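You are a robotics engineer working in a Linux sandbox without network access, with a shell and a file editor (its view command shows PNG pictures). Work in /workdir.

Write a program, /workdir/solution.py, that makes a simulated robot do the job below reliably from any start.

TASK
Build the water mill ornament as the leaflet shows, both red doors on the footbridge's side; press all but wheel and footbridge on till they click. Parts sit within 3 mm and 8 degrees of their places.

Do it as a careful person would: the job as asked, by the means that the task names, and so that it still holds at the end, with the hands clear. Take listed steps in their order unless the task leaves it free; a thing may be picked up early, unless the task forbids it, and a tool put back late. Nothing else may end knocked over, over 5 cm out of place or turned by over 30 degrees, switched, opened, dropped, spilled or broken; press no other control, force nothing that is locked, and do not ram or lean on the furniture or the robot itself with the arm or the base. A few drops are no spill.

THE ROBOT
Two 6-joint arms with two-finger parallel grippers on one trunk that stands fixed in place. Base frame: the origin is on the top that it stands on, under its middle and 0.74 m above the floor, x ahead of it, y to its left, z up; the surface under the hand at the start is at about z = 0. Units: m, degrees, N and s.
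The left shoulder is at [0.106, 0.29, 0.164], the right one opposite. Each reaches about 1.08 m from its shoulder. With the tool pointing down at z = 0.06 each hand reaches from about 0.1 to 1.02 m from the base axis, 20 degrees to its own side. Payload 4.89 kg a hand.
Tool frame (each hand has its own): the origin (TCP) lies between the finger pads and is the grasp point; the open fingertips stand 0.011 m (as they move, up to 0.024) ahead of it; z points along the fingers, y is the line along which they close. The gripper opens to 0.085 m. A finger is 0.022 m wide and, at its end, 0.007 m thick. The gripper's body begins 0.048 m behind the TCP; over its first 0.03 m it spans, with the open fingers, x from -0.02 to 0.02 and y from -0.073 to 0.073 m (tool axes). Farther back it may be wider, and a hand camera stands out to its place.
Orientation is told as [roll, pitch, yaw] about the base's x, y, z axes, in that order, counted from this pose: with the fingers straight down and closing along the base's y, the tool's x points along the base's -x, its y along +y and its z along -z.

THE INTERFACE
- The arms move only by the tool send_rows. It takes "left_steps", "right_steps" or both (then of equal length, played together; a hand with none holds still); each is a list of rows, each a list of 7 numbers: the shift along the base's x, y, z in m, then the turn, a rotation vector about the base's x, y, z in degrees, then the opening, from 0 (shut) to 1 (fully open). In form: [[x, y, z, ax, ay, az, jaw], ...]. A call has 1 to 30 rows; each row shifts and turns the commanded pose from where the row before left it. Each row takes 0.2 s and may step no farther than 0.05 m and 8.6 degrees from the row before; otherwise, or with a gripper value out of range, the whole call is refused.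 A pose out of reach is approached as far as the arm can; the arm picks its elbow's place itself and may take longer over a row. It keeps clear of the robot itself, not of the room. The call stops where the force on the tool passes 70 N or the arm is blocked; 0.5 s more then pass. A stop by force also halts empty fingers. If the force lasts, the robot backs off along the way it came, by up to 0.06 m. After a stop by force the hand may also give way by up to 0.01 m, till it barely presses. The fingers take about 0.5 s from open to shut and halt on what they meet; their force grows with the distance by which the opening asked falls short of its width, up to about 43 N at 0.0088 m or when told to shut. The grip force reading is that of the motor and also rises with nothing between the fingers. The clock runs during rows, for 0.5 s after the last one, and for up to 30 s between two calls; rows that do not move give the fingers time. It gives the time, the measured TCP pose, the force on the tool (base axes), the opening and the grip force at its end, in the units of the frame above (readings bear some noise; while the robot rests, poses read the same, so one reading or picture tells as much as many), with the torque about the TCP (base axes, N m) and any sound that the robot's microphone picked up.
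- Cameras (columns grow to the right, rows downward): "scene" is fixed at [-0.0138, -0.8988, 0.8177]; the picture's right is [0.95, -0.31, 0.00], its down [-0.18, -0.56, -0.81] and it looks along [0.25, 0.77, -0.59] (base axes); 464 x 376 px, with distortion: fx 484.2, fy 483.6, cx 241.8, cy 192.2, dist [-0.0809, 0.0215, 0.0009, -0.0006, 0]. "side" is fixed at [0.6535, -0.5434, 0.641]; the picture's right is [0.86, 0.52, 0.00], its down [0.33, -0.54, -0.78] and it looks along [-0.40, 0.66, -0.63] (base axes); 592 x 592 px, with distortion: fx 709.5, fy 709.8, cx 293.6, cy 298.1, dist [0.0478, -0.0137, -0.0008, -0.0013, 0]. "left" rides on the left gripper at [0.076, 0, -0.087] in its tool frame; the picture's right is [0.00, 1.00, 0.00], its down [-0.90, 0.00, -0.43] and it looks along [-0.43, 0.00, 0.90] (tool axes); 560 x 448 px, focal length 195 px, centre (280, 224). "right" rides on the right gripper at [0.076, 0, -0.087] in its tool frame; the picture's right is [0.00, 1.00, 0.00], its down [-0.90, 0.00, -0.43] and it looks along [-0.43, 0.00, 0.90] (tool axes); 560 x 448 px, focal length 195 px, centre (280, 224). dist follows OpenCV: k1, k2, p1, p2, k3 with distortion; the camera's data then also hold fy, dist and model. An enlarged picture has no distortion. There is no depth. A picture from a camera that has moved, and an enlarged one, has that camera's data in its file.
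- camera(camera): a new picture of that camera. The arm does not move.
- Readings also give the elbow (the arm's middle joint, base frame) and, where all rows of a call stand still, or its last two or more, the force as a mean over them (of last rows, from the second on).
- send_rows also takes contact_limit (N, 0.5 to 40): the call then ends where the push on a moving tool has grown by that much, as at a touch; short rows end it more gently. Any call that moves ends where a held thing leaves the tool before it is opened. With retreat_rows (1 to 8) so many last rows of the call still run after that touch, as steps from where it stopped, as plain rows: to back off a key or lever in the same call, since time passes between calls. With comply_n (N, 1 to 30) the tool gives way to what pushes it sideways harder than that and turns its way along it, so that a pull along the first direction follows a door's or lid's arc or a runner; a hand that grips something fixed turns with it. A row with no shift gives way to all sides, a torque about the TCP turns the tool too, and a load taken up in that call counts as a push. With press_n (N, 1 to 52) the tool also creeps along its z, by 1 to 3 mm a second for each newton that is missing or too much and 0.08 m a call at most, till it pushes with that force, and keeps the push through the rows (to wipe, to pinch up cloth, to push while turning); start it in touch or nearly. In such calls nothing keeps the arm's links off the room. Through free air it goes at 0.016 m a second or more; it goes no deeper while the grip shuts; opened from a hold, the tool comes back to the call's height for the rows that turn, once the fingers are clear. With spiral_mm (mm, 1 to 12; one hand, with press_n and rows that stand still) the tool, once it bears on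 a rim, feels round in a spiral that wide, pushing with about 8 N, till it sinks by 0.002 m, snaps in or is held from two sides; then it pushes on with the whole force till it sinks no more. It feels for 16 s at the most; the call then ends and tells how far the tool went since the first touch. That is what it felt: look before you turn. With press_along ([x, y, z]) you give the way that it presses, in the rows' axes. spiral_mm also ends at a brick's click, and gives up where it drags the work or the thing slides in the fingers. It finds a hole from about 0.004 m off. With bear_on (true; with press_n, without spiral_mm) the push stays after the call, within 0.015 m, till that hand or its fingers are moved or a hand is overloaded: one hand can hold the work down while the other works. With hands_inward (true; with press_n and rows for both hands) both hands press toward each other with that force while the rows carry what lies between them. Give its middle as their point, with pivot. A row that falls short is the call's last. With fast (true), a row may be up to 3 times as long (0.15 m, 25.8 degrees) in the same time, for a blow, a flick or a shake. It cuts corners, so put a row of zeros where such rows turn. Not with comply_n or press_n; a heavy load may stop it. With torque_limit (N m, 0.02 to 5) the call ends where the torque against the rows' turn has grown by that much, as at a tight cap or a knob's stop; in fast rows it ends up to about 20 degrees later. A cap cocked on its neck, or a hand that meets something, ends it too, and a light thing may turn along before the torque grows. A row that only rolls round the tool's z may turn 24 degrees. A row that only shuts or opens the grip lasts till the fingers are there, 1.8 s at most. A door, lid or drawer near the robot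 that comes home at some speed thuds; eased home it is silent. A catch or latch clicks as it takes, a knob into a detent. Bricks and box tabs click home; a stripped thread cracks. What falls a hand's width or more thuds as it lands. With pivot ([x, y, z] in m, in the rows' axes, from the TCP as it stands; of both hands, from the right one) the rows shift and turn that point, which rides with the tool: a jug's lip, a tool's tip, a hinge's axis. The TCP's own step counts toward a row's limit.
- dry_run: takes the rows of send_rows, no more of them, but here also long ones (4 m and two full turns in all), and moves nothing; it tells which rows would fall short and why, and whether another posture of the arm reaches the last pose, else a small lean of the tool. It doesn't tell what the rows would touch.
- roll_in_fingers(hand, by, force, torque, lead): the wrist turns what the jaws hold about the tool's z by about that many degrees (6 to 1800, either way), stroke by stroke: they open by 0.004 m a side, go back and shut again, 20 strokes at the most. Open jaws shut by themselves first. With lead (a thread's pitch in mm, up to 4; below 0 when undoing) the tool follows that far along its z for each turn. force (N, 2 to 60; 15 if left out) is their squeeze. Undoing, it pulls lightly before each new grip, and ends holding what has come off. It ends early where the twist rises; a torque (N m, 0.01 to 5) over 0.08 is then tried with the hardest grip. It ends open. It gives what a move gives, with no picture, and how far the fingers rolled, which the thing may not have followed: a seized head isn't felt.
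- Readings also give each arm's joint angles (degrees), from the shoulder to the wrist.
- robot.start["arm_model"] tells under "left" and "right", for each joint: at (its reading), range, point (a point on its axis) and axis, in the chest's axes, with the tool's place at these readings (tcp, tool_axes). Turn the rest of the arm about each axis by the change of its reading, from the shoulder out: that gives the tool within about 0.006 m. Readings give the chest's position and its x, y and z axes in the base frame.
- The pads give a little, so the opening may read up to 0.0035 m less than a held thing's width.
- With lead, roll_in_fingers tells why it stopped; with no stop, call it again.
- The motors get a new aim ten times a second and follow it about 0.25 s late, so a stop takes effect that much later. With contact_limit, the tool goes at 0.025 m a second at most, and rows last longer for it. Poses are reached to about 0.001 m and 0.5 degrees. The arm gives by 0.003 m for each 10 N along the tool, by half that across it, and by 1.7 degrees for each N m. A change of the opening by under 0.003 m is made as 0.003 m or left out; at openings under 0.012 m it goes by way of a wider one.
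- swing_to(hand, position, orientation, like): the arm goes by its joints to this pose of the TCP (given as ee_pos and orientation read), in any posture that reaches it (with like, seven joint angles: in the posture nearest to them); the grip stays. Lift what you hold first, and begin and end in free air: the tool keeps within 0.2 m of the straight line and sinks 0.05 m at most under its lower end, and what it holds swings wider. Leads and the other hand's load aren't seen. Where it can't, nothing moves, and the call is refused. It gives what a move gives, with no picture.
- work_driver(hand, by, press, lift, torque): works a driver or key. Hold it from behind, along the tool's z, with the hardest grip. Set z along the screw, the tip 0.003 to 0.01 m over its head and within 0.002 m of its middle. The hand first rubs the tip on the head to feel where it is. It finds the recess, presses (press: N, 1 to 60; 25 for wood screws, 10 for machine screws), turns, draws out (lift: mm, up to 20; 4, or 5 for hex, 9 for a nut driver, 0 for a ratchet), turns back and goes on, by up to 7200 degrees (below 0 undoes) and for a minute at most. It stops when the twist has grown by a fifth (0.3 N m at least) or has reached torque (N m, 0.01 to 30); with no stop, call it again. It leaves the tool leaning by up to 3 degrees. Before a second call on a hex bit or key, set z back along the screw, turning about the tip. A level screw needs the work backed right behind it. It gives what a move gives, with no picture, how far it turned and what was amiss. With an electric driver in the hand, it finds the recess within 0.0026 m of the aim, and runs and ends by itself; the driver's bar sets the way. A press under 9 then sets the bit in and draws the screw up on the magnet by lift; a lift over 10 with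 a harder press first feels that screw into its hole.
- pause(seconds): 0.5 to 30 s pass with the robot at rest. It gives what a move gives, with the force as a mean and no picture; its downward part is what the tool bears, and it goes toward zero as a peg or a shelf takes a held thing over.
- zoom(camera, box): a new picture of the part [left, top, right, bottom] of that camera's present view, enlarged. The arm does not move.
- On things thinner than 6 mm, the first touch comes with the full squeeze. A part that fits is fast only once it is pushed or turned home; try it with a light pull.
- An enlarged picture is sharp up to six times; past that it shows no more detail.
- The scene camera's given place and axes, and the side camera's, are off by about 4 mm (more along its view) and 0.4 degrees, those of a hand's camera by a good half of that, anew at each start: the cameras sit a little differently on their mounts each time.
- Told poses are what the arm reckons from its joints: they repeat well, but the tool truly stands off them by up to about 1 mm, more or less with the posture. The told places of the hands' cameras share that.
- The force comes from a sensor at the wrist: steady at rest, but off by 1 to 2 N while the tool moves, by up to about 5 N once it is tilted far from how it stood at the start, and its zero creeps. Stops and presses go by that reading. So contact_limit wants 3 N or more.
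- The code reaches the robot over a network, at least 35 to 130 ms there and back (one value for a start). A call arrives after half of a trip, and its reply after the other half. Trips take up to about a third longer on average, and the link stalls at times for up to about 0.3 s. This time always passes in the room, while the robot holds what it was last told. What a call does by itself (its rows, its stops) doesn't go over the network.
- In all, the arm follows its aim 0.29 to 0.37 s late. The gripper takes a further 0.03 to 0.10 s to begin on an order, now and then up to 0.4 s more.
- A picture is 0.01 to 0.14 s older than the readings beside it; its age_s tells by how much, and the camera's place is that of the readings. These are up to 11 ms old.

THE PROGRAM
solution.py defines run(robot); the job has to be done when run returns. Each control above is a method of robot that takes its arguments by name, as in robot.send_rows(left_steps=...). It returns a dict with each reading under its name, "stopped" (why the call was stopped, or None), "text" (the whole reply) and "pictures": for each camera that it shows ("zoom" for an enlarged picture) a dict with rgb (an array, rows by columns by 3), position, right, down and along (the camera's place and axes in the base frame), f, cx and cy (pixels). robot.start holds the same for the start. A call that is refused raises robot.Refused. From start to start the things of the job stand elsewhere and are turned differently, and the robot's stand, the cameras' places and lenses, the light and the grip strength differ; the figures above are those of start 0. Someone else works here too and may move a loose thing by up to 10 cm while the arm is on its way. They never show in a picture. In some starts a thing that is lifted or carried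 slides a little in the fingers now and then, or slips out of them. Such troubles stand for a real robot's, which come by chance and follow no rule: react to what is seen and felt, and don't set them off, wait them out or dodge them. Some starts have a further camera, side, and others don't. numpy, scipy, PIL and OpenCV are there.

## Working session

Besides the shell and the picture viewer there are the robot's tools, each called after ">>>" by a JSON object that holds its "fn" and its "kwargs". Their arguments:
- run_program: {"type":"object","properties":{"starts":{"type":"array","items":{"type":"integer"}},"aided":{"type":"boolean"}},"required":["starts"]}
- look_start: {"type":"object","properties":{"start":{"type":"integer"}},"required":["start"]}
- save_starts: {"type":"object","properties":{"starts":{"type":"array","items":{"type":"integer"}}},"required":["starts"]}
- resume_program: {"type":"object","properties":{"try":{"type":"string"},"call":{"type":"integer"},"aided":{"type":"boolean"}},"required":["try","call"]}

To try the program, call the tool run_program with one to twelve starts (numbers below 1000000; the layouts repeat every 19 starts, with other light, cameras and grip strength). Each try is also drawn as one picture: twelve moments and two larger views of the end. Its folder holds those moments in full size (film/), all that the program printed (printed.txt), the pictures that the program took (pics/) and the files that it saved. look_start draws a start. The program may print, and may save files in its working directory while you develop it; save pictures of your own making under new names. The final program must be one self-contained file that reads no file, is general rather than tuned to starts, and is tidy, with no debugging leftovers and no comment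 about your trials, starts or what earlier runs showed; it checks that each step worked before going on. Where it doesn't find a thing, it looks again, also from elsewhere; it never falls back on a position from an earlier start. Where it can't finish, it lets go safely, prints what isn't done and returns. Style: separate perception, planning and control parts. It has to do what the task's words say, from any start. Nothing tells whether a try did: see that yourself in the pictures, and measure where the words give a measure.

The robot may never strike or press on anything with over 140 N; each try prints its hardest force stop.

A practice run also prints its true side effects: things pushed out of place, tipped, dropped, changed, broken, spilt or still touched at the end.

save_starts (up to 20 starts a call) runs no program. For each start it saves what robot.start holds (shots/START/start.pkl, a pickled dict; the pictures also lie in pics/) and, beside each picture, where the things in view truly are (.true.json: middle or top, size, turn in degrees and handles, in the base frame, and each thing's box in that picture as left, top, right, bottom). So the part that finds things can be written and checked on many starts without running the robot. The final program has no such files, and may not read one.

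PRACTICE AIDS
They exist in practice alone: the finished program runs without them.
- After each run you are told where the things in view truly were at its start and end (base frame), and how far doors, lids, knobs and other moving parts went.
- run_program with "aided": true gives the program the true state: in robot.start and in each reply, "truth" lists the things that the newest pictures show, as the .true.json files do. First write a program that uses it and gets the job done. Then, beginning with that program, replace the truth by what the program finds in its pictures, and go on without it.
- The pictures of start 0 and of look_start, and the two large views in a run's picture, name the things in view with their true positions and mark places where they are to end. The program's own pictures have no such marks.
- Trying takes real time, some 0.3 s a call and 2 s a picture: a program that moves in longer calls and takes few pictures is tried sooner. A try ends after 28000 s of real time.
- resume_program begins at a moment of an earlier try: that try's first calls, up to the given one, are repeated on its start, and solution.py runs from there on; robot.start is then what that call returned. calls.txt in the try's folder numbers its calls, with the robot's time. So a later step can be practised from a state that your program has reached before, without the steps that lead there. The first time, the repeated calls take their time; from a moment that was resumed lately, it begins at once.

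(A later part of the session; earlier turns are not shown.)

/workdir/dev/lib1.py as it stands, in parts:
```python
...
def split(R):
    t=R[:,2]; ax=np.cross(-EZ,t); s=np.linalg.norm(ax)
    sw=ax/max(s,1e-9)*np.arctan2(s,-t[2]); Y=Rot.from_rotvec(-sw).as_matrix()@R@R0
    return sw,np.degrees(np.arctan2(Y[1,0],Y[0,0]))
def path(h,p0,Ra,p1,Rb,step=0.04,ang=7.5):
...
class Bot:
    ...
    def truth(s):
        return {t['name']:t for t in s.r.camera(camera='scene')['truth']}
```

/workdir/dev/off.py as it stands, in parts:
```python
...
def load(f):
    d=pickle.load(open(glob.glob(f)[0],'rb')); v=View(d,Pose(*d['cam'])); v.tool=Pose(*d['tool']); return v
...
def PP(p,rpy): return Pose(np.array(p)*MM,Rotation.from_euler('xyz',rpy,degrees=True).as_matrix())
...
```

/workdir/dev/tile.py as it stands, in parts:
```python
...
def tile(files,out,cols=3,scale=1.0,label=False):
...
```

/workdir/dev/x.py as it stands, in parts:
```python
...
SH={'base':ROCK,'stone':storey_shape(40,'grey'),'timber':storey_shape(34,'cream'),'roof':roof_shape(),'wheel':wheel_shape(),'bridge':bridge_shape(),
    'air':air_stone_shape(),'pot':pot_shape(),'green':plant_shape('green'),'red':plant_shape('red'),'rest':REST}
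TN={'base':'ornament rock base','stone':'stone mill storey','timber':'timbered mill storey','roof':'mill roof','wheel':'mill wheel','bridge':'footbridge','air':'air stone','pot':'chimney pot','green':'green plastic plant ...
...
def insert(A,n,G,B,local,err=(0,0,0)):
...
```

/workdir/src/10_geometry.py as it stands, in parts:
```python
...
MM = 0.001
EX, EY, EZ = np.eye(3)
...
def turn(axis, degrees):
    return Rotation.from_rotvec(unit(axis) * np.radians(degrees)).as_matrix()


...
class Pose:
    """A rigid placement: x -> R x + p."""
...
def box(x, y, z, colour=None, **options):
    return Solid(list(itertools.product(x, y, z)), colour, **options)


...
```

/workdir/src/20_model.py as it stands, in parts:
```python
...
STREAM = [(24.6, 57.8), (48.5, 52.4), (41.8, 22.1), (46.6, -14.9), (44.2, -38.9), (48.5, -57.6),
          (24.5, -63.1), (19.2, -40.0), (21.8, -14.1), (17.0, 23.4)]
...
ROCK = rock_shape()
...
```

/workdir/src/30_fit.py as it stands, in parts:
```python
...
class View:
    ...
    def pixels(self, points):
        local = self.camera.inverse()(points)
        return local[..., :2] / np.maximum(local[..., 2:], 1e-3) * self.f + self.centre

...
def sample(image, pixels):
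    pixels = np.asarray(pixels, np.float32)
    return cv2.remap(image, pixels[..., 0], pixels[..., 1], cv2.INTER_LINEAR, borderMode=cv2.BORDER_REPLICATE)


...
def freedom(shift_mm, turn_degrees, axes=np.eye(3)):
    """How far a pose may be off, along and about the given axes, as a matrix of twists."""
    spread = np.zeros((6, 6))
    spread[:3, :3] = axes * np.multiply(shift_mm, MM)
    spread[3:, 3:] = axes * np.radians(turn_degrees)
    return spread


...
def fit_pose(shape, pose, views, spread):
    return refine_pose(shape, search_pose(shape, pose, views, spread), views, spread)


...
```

View /workdir/runs/013_start19/v002_pano.jpg

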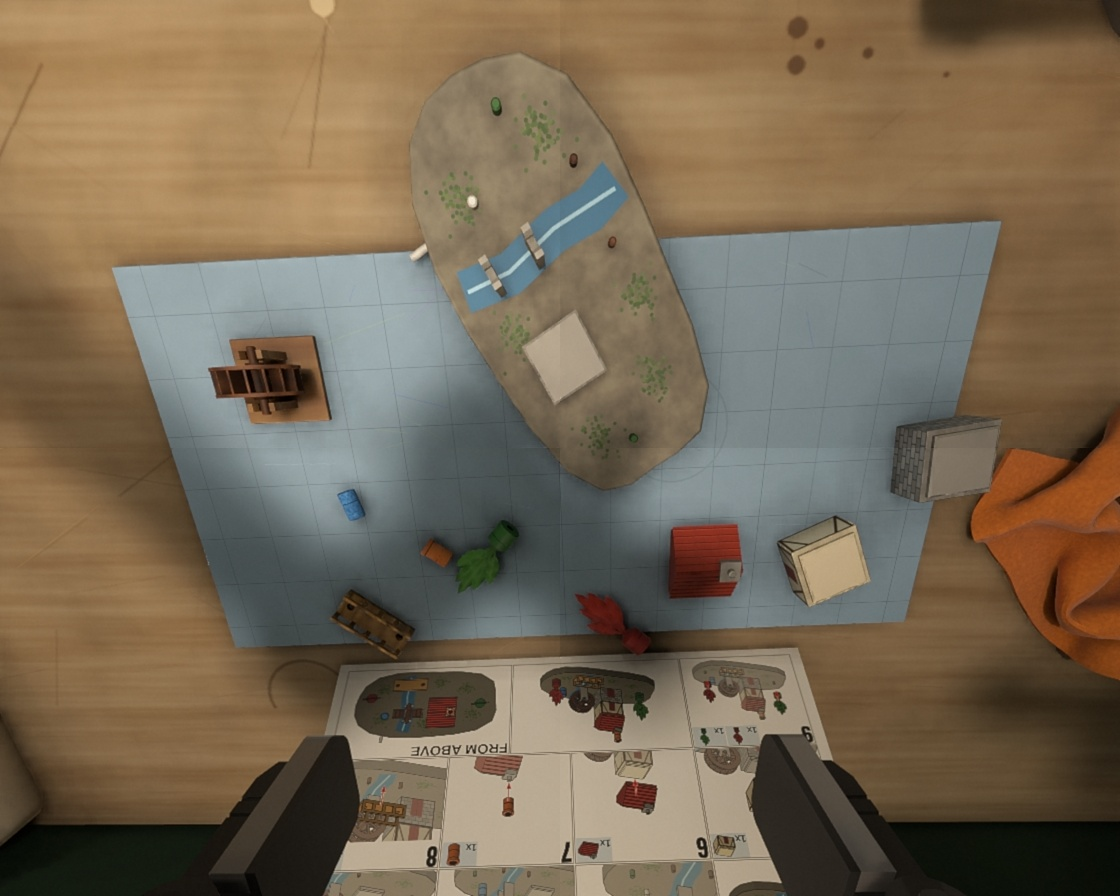

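```bash
cd /workdir && cat dev/tile.py; python3 - <<'E'
import pickle
t=pickle.load(open('runs/013_start19/truth.pkl','rb'))
for k,v in t.items(): print(k,{a:b for a,b in v.items() if a!='name'})
E
python3 - <<'E'
import sys; sys.path.insert(0,'dev')
import cv2,glob,numpy as np
fs=sorted(glob.glob('/workdir/runs/01[23]_start*/v002_pano.jpg'))
ims=[cv2.resize(cv2.imread(f),(560,448),interpolation=cv2.INTER_AREA) for f in fs]
for im,f in zip(ims,fs): cv2.putText(im,f.split('/')[-2],(5,20),0,0.6,(0,255,255),2)
cv2.imwrite('/workdir/view/a.png',np.vstack([np.hstack(ims[i:i+3]) for i in (0,3,6,9)]))
E
```

```text
import cv2,numpy as np,sys
def tile(files,out,cols=3,scale=1.0,label=False):
    import os
    if os.path.exists(out): os.remove(out)
    ims=[cv2.imread(f) if isinstance(f,str) else f for f in files]
    h=max(i.shape[0] for i in ims); w=max(i.shape[1] for i in ims)
    o=[]
    for k,i in enumerate(ims):
        z=np.zeros((h,w,3),np.uint8); z[:i.shape[0],:i.shape[1]]=i
        if label and isinstance(files[k],str): cv2.putText(z,files[k].split('/')[-1][:-4],(4,18),0,0.6,(0,255,255),2)
        o.append(z)
    while len(o)%cols: o.append(np.zeros((h,w,3),np.uint8))
    im=np.vstack([np.hstack(o[k:k+cols]) for k in range(0,len(o),cols)])
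    if scale!=1: im=cv2.resize(im,None,fx=scale,fy=scale,interpolation=cv2.INTER_AREA if scale<1 else cv2.INTER_CUBIC)
    cv2.imwrite(out,im)
if __name__=='__main__':
    tile(sys.argv[4:],sys.argv[1],int(sys.argv[2]),float(sys.argv[3]),True)
ornament rock base {'centre': [0.259, 0.044, 0.038], 'size': [0.262, 0.137, 0.058], 'yaw': -149.0, 'tilt': 0, 'foot_top_z': [0.009, 0.067]}
mill wheel {'centre': [0.308, -0.163, 0.047], 'size': [0.056, 0.042, 0.056], 'yaw': -88.0, 'tilt': 0, 'foot_top_z': [0.019, 0.075]}
footbridge {'centre': [0.5, -0.123, 0.019], 'size': [0.064, 0.026, 0.019], 'yaw': -127.0, 'tilt': 0, 'foot_top_z': [0.009, 0.028]}
air stone {'centre': [0.398, -0.126, 0.016], 'size': [0.014, 0.014, 0.022], 'yaw': 107.0, 'tilt': 90, 'foot_top_z': [0.007, 0.024]}
stone mill storey {'centre': [0.362, 0.324, 0.032], 'size': [0.05, 0.05, 0.045], 'yaw': 99.0, 'tilt': 0, 'foot_top_z': [0.009, 0.054]}
timbered mill storey {'centre': [0.442, 0.252, 0.029], 'size': [0.05, 0.05, 0.039], 'yaw': 26.0, 'tilt': 0, 'foot_top_z': [0.009, 0.048]}
mill roof {'centre': [0.446, 0.157, 0.03], 'size': [0.052, 0.062, 0.042], 'yaw': -88.0, 'tilt': 0, 'foot_top_z': [0.009, 0.051]}
chimney pot {'centre': [0.437, -0.062, 0.016], 'size': [0.015, 0.015, 0.022], 'yaw': 138.0, 'tilt': 88, 'foot_top_z': [0.006, 0.026]}
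green plastic plant {'centre': [0.445, -0.025, 0.015], 'size': [0.034, 0.019, 0.078], 'yaw': 51.0, 'tilt': 98, 'foot_top_z': [-0.001, 0.032]}
red plastic plant {'centre': [0.499, 0.082, 0.015], 'size': [0.034, 0.019, 0.078], 'yaw': -37.0, 'tilt': 98, 'foot_top_z': [-0.001, 0.032]}
blue project board {'centre': [0.37, 0.039, 0.005], 'size': [0.6, 0.29, 0.009], 'yaw': -88.0, 'tilt': 0, 'foot_top_z': [0.0, 0.009]}
wooden wheel rest {'centre': [0.308, -0.163, 0.031], 'size': [0.06, 0.056, 0.044], 'yaw': -88.0, 'tilt': 0, 'foot_top_z': [0.009, 0.053]}
water mill leaflet {'centre': [0.635, 0.049, 0.133], 'size': [0.42, 0.193, 0.265], 'yaw': -88.0, 'tilt': 0, 'foot_top_z': [0.0, 0.265]}
```

View /workdir/view/a.png

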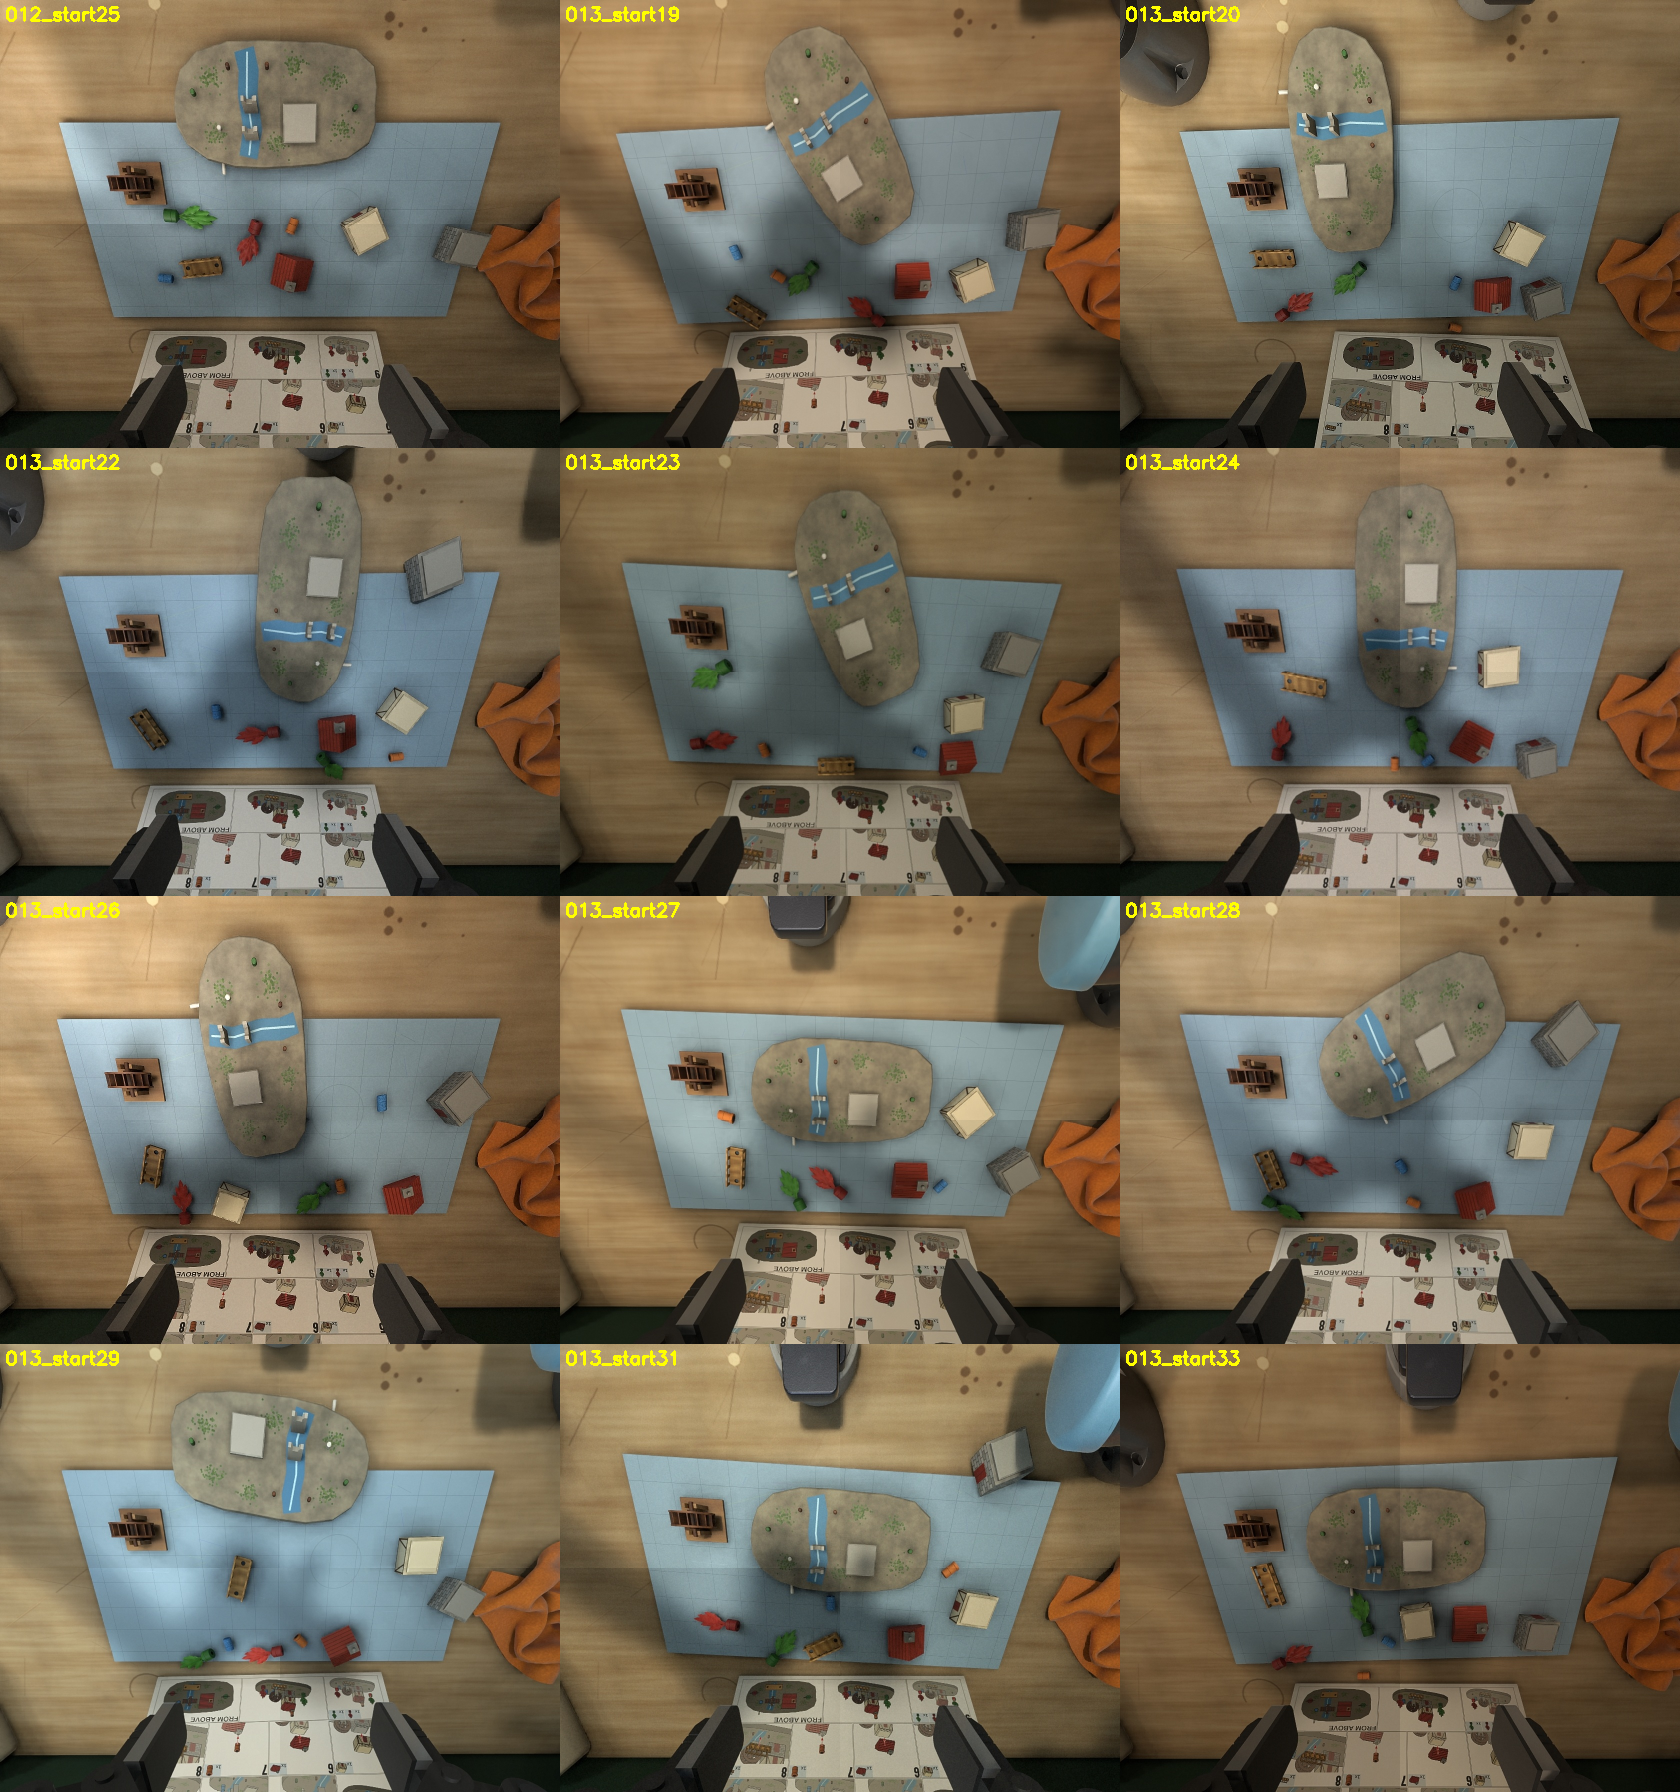

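```bash
cd /workdir && cat > dev/c1.py <<'E'
from off import *
exec(open('/workdir/dev/x.py').read().split('def tpose')[0])
import matplotlib; matplotlib.use('Agg'); import matplotlib.pyplot as plt
def tp(t,n,flip=1):
    t=t[TN[n]]; R=turn(EZ,t['yaw'])
    if t['tilt']>45: R=R@turn(EX,flip*t['tilt'])
    mid=SH[n].middle if n!='base' else np.array([-.001,.0026,.029])
    return Pose(np.array(t['centre'])-R@mid,R)
def sil(v,solids,P):
    m=np.zeros(v.rgb.shape[:2],np.uint8)
    for s in solids: cv2.fillConvexPoly(m,cv2.convexHull(np.int32(v.pixels(P(s.corners))*16)),1,8,4)
    return m
er=lambda m,k=2: cv2.erode(m,np.ones((2*k+1,2*k+1),np.uint8))>0
data={}
for d in sorted(glob.glob('/workdir/runs/01[23]_start*')):
    v=load(d+'/v002*.pkl'); t=pickle.load(open(d+'/truth.pkl','rb'))
    M={}; poses={}
    for n in SH:
        best=max((fit_pose(SH[n],tp(t,n,f),[v],freedom((2,2,0.2),(0.5,0.5,1) if n!='base' else (2,2,1))) for f in ((1,-1) if t[TN[n]]['tilt']>45 else (1,))),key=lambda x:x[1])
        poses[n]=best[0]; M[n]=sil(v,SH[n].solids,best[0])
    b=t['blue project board']; BP=Pose([*b['centre'][:2],0],turn(EZ,b['yaw']))
    allm=cv2.dilate(sum(M.values()).clip(0,1).astype(np.uint8),np.ones((9,9),np.uint8))>0
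    bm=sil(v,[box((-300,300),(-145,145),(0,9))],BP); tm=sil(v,[box((-330,300),(-260,150),(0,1))],BP)
    st=np.zeros_like(bm); cv2.fillPoly(st,[np.int32(v.pixels(poses['base'](np.c_[STREAM,[18]*10]*MM)))],1)
    pl=sil(v,[ROCK.solids[1]],poses['base'])
    S={n:er(m,1) for n,m in M.items()}; S['rest']&=M['wheel']==0; S['base']&=(st==0)&(pl==0); S['stream']=er(st); S['plinth']=er(pl)
    S['board']=er(bm,6)&~allm; S['table']=er(tm*(1-bm),6)&~allm
    L=np.log(cv2.GaussianBlur(v.rgb.astype(np.float32),(0,0),1.0)+6)
    F=np.dstack([L[...,0]-L[...,1],L[...,2]-L[...,1],L.mean(2)])
    data[d[-2:]]={n:F[m] for n,m in S.items()}
    print(d[-2:],'board',np.median(F[S['board']],0),'table',np.median(F[S['table']],0))
pickle.dump(data,open('/tmp/col.pkl','wb'))
E
cd dev && python3 c1.py
```

```text
Traceback (most recent call last):
  File "/workdir/dev/c1.py", line 3, in <module>
    import matplotlib; matplotlib.use('Agg'); import matplotlib.pyplot as plt
    ^^^^^^^^^^^^^^^^^
ModuleNotFoundError: No module named 'matplotlib'
```

```bash
cd /workdir/dev && sed -i '/matplotlib/d' c1.py && python3 c1.py && cat > c2.py <<'E'
import pickle,numpy as np,cv2
np.set_printoptions(suppress=True,linewidth=170,precision=2)
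D=pickle.load(open('/tmp/col.pkl','rb'))
names=list(next(iter(D.values())))
img=np.full((900,1400,3),255,np.uint8)
cols=dict(base=(120,160,160),stone=(0,0,0),timber=(0,220,220),roof=(0,0,255),wheel=(0,40,110),bridge=(0,150,200),air=(255,0,0),pot=(0,128,255),green=(0,180,0),red=(180,0,255),rest=(160,100,200),stream=(255,200,0),plinth=(128,128,128),board=(200,150,100),table=(150,255,150))
rng=np.random.default_rng(0)
for n in names:
    X=[];med=[]
    for k,d in D.items():
        ref=np.median(d['board'],0); x=d[n]-ref; med.append(np.median(x,0)); X.append(x[rng.integers(len(x),size=60)])
    X=np.vstack(X); med=np.array(med)
    print('%-7s'%n,np.median(med,0),'between',med.std(0),'p10',np.percentile(X,10,0),'p90',np.percentile(X,90,0))
    for x in X: cv2.circle(img,(int(450+x[0]*600),int(250-x[1]*500)),2,cols[n],-1)
    m=np.median(med,0); cv2.putText(img,n,(int(450+m[0]*600),int(250-m[1]*500)),0,0.7,(255,0,255),2)
cv2.imwrite('/workdir/view/a.png',img)
E
python3 c2.py
```

```text
25 board [-0.1252  0.0351  4.8285] table [ 0.1946 -0.3364  4.7577]
19 board [-0.0893  0.0143  4.8848] table [ 0.2242 -0.3624  4.7935]
20 board [-0.1337  0.0248  4.8947] table [ 0.1834 -0.3484  4.7194]
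22 board [-0.1928  0.1082  4.8715] table [ 0.1336 -0.255   4.8094]
23 board [-0.1338 -0.0008  4.6442] table [ 0.1911 -0.375   4.6267]
24 board [-0.1405  0.0722  4.9181] table [ 0.1835 -0.2908  4.7877]
26 board [-0.1038  0.0145  4.9109] table [ 0.2064 -0.343   4.8732]
27 board [-0.1141  0.0007  5.0053] table [ 0.189  -0.361   4.9042]
28 board [-0.1364  0.0485  4.8347] table [ 0.1752 -0.3121  4.8716]
29 board [-0.1995  0.0794  5.0692] table [ 0.123  -0.2872  4.9216]
31 board [-0.1533  0.0227  4.9957] table [ 0.1386 -0.3239  4.9436]
33 board [-0.0825 -0.0097  4.6568] table [ 0.2351 -0.3841  4.5577]
34 board [-0.1156  0.0581  4.9105] table [ 0.2007 -0.3105  4.7783]
base    [ 0.21 -0.23 -0.14] between [0.01 0.01 0.07] p10 [ 0.16 -0.27 -0.44] p90 [ 0.22 -0.21  0.03]
stone   [ 0.18 -0.15 -0.3 ] between [0.01 0.01 0.13] p10 [ 0.12 -0.17 -0.67] p90 [ 0.19 -0.1  -0.04]
timber  [ 0.22 -0.26  0.19] between [0.01 0.01 0.1 ] p10 [ 0.18 -0.28 -0.37] p90 [ 0.23 -0.2   0.3 ]
roof    [ 1.01 -0.32 -0.95] between [0.04 0.02 0.14] p10 [ 0.34 -0.36 -1.27] p90 [ 1.07 -0.16 -0.64]
wheel   [ 0.51 -0.35 -1.14] between [0.01 0.03 0.1 ] p10 [ 0.41 -0.45 -1.91] p90 [ 0.6  -0.24 -0.51]
bridge  [ 0.41 -0.54 -0.65] between [0.01 0.05 0.23] p10 [ 0.33 -0.64 -1.15] p90 [ 0.45 -0.38 -0.27]
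air     [-0.37  0.26 -0.53] between [0.02 0.01 0.21] p10 [-0.41  0.22 -0.96] p90 [-0.28  0.28 -0.25]
pot     [ 0.67 -0.67 -0.54] between [0.01 0.03 0.24] p10 [ 0.58 -0.75 -1.03] p90 [ 0.7  -0.47 -0.3 ]
green   [-0.36 -0.77 -0.9 ] between [0.03 0.05 0.26] p10 [-0.43 -0.98 -1.36] p90 [-0.04 -0.2  -0.41]
red     [ 1.   -0.17 -0.79] between [0.05 0.03 0.19] p10 [ 0.29 -0.25 -1.26] p90 [ 1.16 -0.02 -0.46]
rest    [ 0.41 -0.36 -0.42] between [0.01 0.02 0.1 ] p10 [ 0.37 -0.45 -1.28] p90 [ 0.47 -0.3  -0.19]
stream  [-0.2   0.11 -0.09] between [0.02 0.01 0.12] p10 [-0.27 -0.15 -0.55] p90 [0.17 0.13 0.13]
plinth  [ 0.18 -0.16  0.19] between [0.01 0.01 0.12] p10 [ 0.17 -0.17 -0.07] p90 [ 0.19 -0.15  0.28]
board   [0. 0. 0.] between [0. 0. 0.] p10 [-0.01 -0.01 -0.34] p90 [0.01 0.01 0.19]
table   [ 0.32 -0.37 -0.09] between [0.01 0.01 0.06] p10 [ 0.28 -0.39 -0.39] p90 [ 0.34 -0.33  0.09]
```

View /workdir/view/a.png

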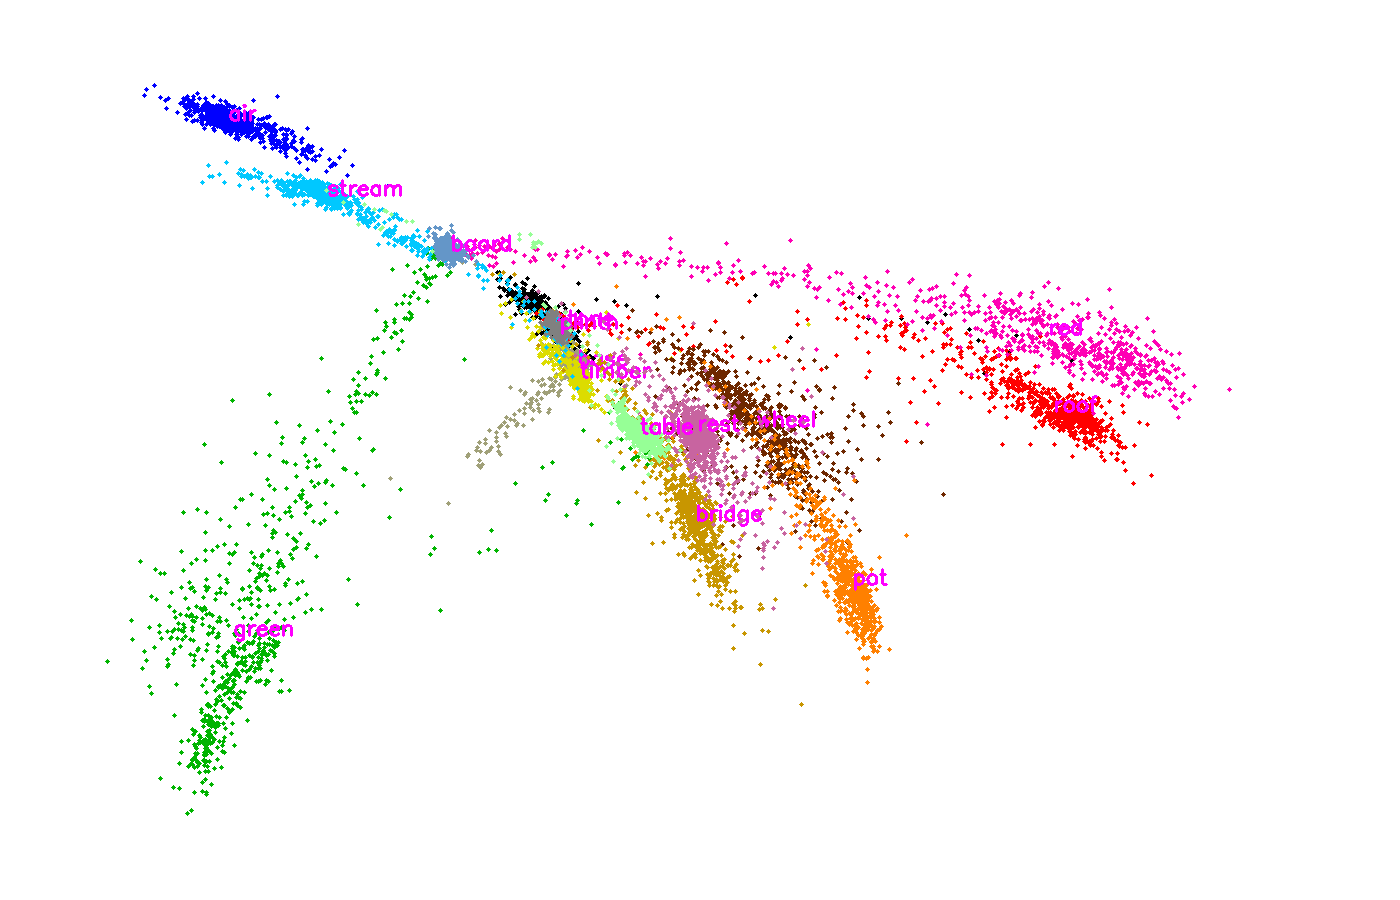

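```bash
cd /workdir && ls runs/009_start18 runs/010_start18 runs/011_start18 runs/008_start18 | grep -v pkl | tr '\n' ' '; cd dev; python3 - <<'E'
from off import *
fs=[f for f in sorted(glob.glob('/workdir/runs/0[01]*/v*.pkl')) if ('green' in f or 'red' in f)]
print(len(fs)); print([f[14:] for f in fs])
ims=[np.clip(load(f).rgb[:,:,::-1]*1.4,0,255).astype(np.uint8) for f in fs[:16]]
for im,f in zip(ims,fs): cv2.putText(im,f[14:],(4,22),0,0.7,(0,255,255),2)
tile(ims,'/workdir/view/a.png',4,0.7)
E
```

```text
runs/008_start18: calls.txt film film.png pics printed.txt solution.py v001_cal.jpg v002_cal.jpg v003_cal.jpg v004_cal.jpg v005_air.jpg v006_hand_air.jpg v007_hand_air.jpg v008_air.jpg v009_hand_air.jpg v010_hover.jpg v011_hand_air.jpg v012_touch.jpg v013_air.jpg v014_green.jpg v015_hand_green.jpg v016_hand_green.jpg v017_green.jpg v018_hand_green.jpg v019_hand_green.jpg v020_green.jpg v021_hand_green.jpg v022_hover.jpg v023_hand_green.jpg v024_touch.jpg v025_green.jpg  runs/009_start18: calls.txt film film.png pics printed.txt solution.py v001_cal.jpg v002_cal.jpg v003_cal.jpg v004_cal.jpg v005_air.jpg v006_hand_air.jpg v007_hand_air.jpg v008_air.jpg v009_hand_air.jpg v010_hover.jpg v011_hand_air.jpg v012_touch.jpg v013_air.jpg v014_wheel.jpg v015_hand_wheel.jpg v016_hover.jpg v017_hand_wheel.jpg v018_touch.jpg v019_wheel.jpg v020_stone.jpg v021_hand_stone.jpg v022_hover.jpg v023_hand_stone.jpg v024_touch.jpg v025_stone.jpg v026_timber.jpg v027_hand_timber.jpg v028_hover.jpg v029_hand_timber.jpg v030_touch.jpg v031_timber.jpg v032_roof.jpg v033_hand_roof.jpg v034_hover.jpg v035_hand_roof.jpg v036_touch.jpg v037_roof.jpg  runs/010_start18: calls.txt film film.png pics printed.txt solution.py  runs/011_start18: calls.txt film film.png pics printed.txt solution.py v001_cal.jpg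 v002_cal.jpg v003_cal.jpg v004_cal.jpg v005_air.jpg v006_hand_air.jpg v007_hand_air.jpg v008_air.jpg v009_hand_air.jpg v010_hover.jpg v011_hand_air.jpg v012_touch.jpg v013_air.jpg v014_green.jpg v015_hand_green.jpg v016_hand_green.jpg v017_green.jpg v018_hand_green.jpg v019_hover.jpg v020_hand_green.jpg v021_touch.jpg v022_green.jpg v023_red.jpg v024_hand_red.jpg v025_hand_red.jpg v026_red.jpg v027_hand_red.jpg v028_red.jpg v029_hand_red.jpg v030_hover.jpg v031_hand_red.jpg v032_touch.jpg v033_red.jpg v034_bridge.jpg v035_hand_bridge.jpg v036_hover.jpg v037_hand_bridge.jpg v038_touch.jpg v039_bridge.jpg 26
['008_start18/v014_green.pkl', '008_start18/v015_hand_green.pkl', '008_start18/v016_hand_green.pkl', '008_start18/v017_green.pkl', '008_start18/v018_hand_green.pkl', '008_start18/v019_hand_green.pkl', '008_start18/v020_green.pkl', '008_start18/v021_hand_green.pkl', '008_start18/v023_hand_green.pkl', '008_start18/v025_green.pkl', '011_start18/v014_green.pkl', '011_start18/v015_hand_green.pkl', '011_start18/v016_hand_green.pkl', '011_start18/v017_green.pkl', '011_start18/v018_hand_green.pkl', '011_start18/v020_hand_green.pkl', '011_start18/v022_green.pkl', '011_start18/v023_red.pkl', '011_start18/v024_hand_red.pkl', '011_start18/v025_hand_red.pkl', '011_start18/v026_red.pkl', '011_start18/v027_hand_red.pkl', '011_start18/v028_red.pkl', '011_start18/v029_hand_red.pkl', '011_start18/v031_hand_red.pkl', '011_start18/v033_red.pkl']
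```

View /workdir/view/a.png

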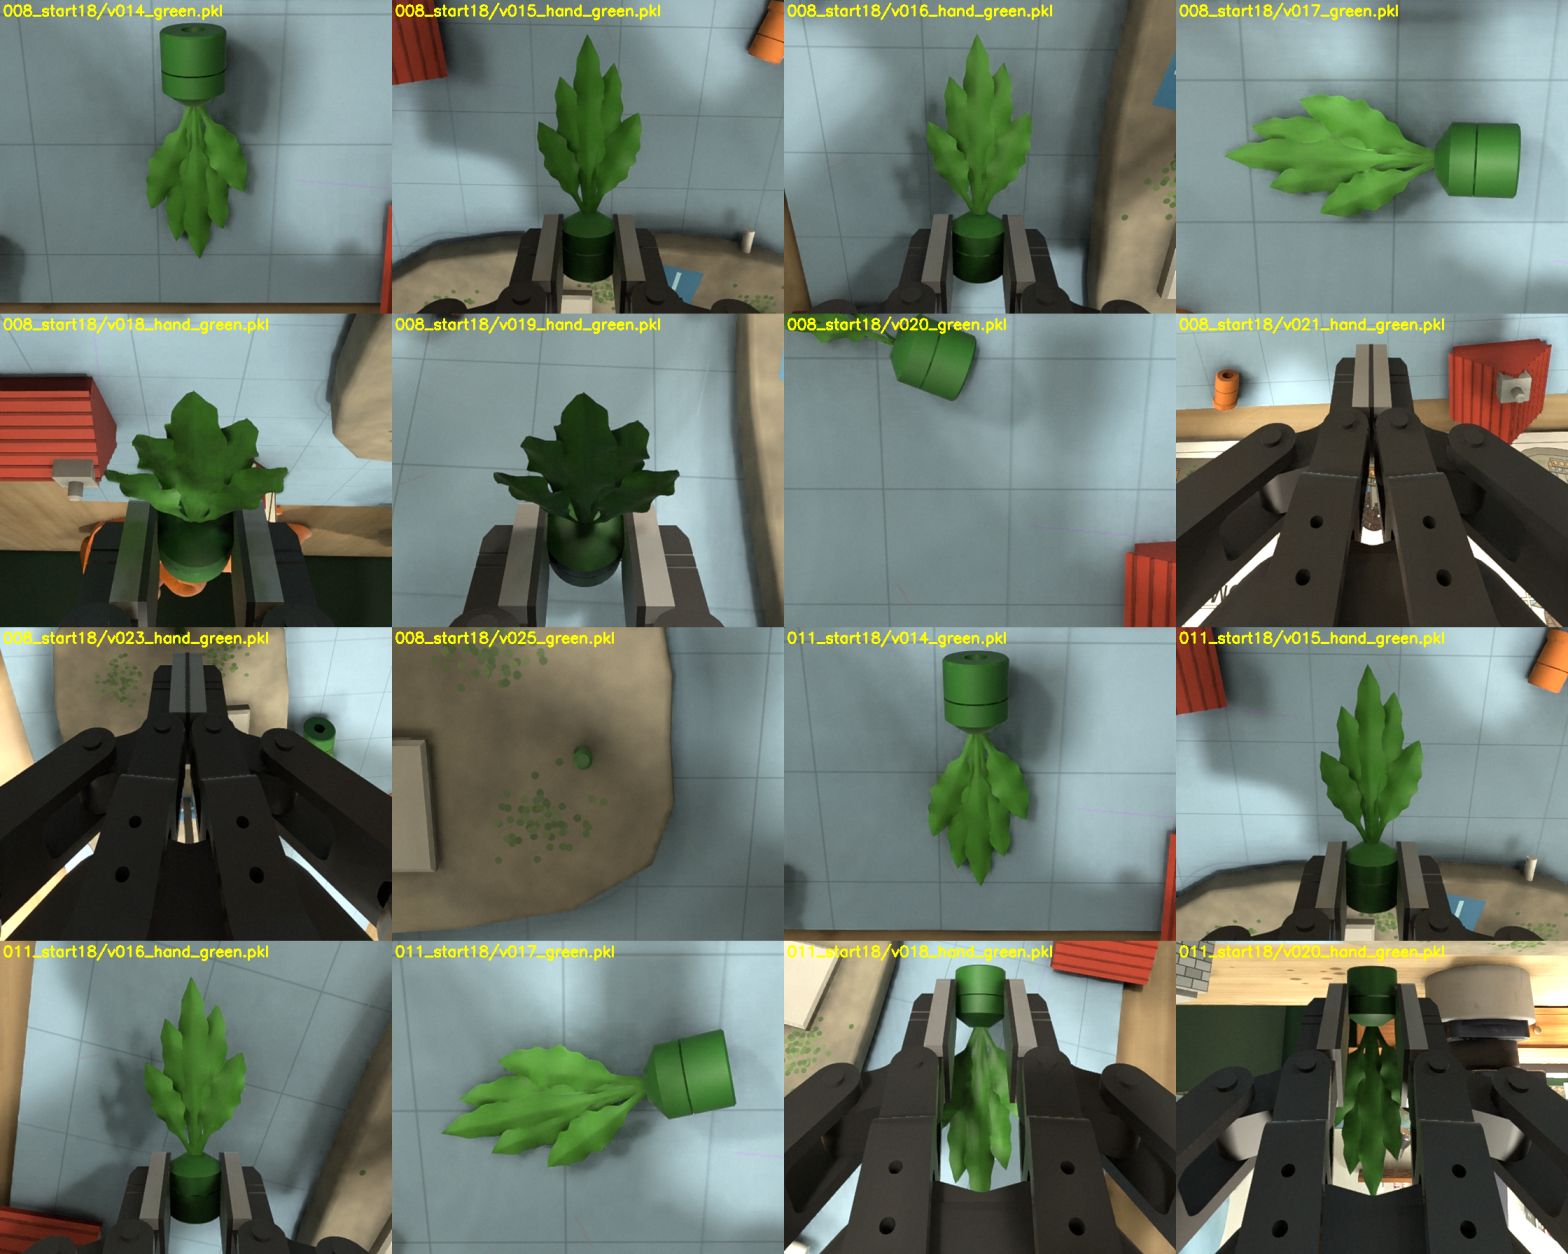

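```bash
cd /workdir/dev; grep -n "lying\|see green\|see red\|inhand green\|inhand red" ../runs/011_start18/printed.txt; python3 - <<'E'
from off import *
fs=['011_start18/v023_red','011_start18/v026_red','011_start18/v028_red','011_start18/v033_red','011_start18/v022_green','011_start18/v031_hand_red']
ims=[np.clip(load('/workdir/runs/'+f+'.pkl').rgb[:,:,::-1]*1.5,0,255).astype(np.uint8) for f in fs]
for im,f in zip(ims,fs): cv2.putText(im,f,(4,22),0,0.7,(0,255,255),2)
tile(ims,'/workdir/view/a.png',3,0.9)
E
```

```text
10:lying [323.83 -133.16 15.66] rpy -90.16 0.16 142.03 [-0.6153 -0.7883 -0.0028]
50:lying [318.68 11.48 19.39] rpy 96.85 0.14 90.89 [ 0.9927  0.0151 -0.1193]
55:inhand green [-7.73 0.00 14.72] rpy -82.00 0.00 -90.00 -> [-7.62 0.06 12.90] rpy -80.61 0.01 -89.91 0.48
56:inhand green [-7.62 0.06 12.90] rpy -80.61 0.01 -89.91 -> [-7.43 -0.01 12.74] rpy -80.92 -0.21 -89.82 0.48
59:see green [340.84 40.42 19.15] rpy 96.75 0.70 14.64 0.57
64:inhand green [7.07 0.00 30.47] rpy -135.00 0.00 90.00 -> [8.68 0.12 30.70] rpy -135.29 0.14 90.06 0.52
66:inhand green [8.68 0.12 30.70] rpy -135.29 0.14 90.06 -> [10.63 -0.03 30.83] rpy -132.57 0.01 89.90 0.44
78:see green [222.79 97.62 25.81] rpy 0.21 0.10 -95.33 0.40
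81:lying [359.85 -147.97 20.59] rpy 98.67 0.59 77.93 [ 0.9664 -0.2083 -0.1507]
86:inhand red [-7.73 0.00 14.72] rpy -82.00 0.00 -90.00 -> [-8.33 0.15 15.27] rpy -82.05 -0.37 -89.91 0.44
87:inhand red [-8.33 0.15 15.27] rpy -82.05 -0.37 -89.91 -> [-7.79 -0.03 13.95] rpy -81.50 -0.36 -89.86 0.47
90:see red [339.48 -19.51 20.20] rpy 98.06 0.37 14.49 0.61
95:inhand red [7.07 0.00 30.47] rpy -135.00 0.00 90.00 -> [7.11 0.00 30.24] rpy -136.71 0.09 89.94 0.45
98:see red [336.00 -30.62 8.52] rpy 0.11 -0.26 -0.99 0.51
103:inhand red [0.00 0.00 34.42] rpy 180.00 0.00 180.00 -> [-0.23 -0.02 34.43] rpy 179.91 0.27 -179.98 0.37
105:inhand red [-0.23 -0.02 34.43] rpy 179.91 0.27 -179.98 -> [-0.26 0.04 34.36] rpy -179.97 1.00 -179.84 0.37
116:see red [207.75 -107.09 24.29] rpy 0.21 -0.36 -90.40 0.42
```

View /workdir/view/a.png

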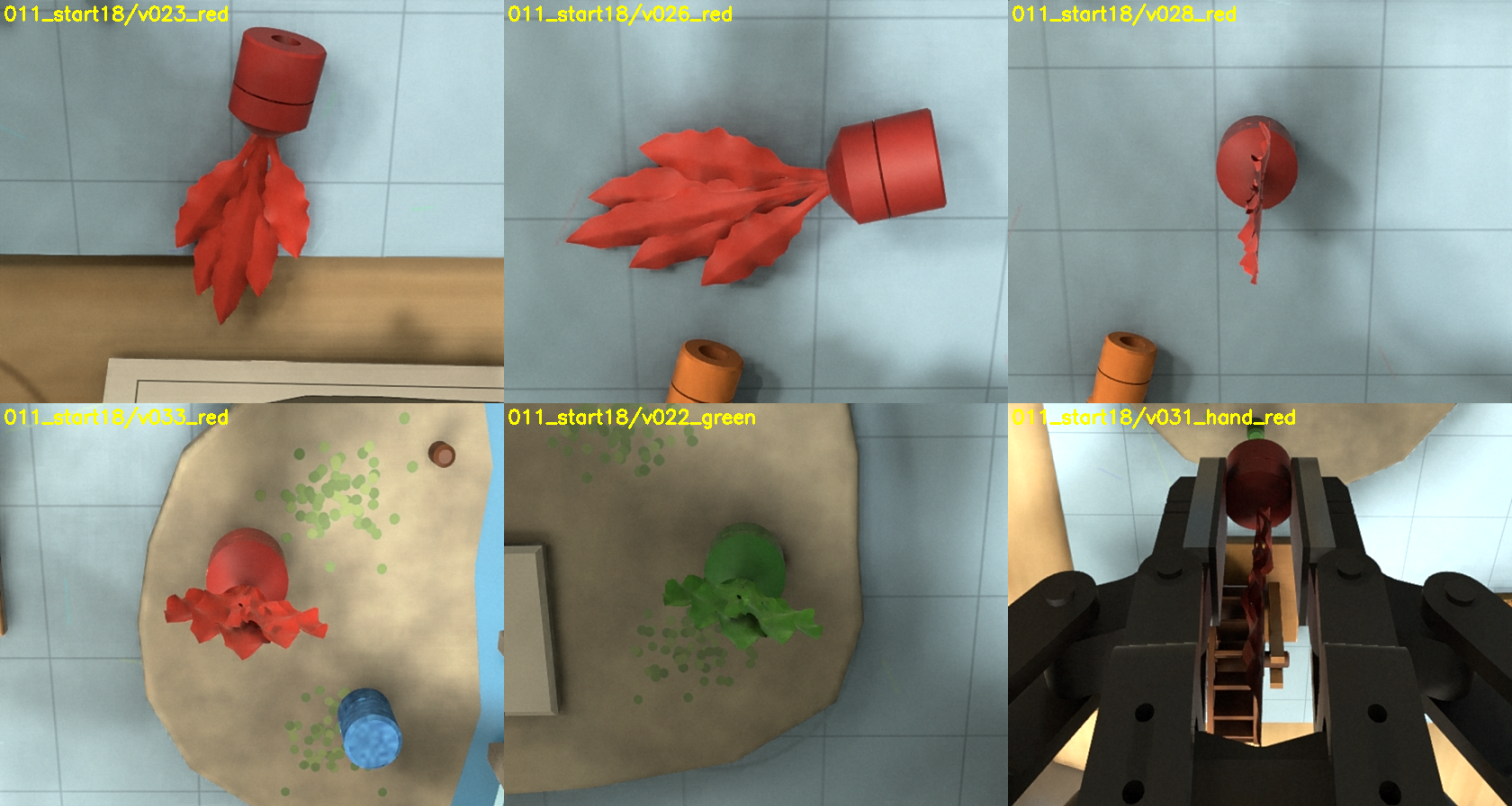

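```bash
cd /workdir/dev; python3 - <<'E'
from off import *
ims=[]
for f,P in (('011_start18/v026_red',PP([339.48,-19.51,20.20],[98.06,0.37,14.49])),('011_start18/v023_red',PP([359.85,-147.97,20.59],[98.67,0.59,77.93])),('011_start18/v017_green',PP([340.84,40.42,19.15],[96.75,0.70,14.64]))):
    v=load('/workdir/runs/'+f+'.pkl')
    X,Z=np.meshgrid(np.arange(-22,22,0.1),np.arange(82,-3,-0.1))
    im=sample(v.rgb,v.pixels(P(np.dstack([X,0*X,Z])*MM)))[:,:,::-1].copy(); im=np.clip(im*1.4,0,255).astype(np.uint8)
    for x in range(-20,21,5): cv2.line(im,((x+22)*10,0),((x+22)*10,849),(0,255,255) if x%10==0 else (128,128,0),1)
    for z in range(0,81,5): cv2.line(im,(0,(82-z)*10),(439,(82-z)*10),(0,255,255) if z%10==0 else (128,128,0),1); cv2.putText(im,str(z),(0,(82-z)*10),0,0.5,(0,0,0),1)
    ims.append(im)
tile(ims,'/workdir/view/a.png',3,1)
E
```

```text
(no output)
```

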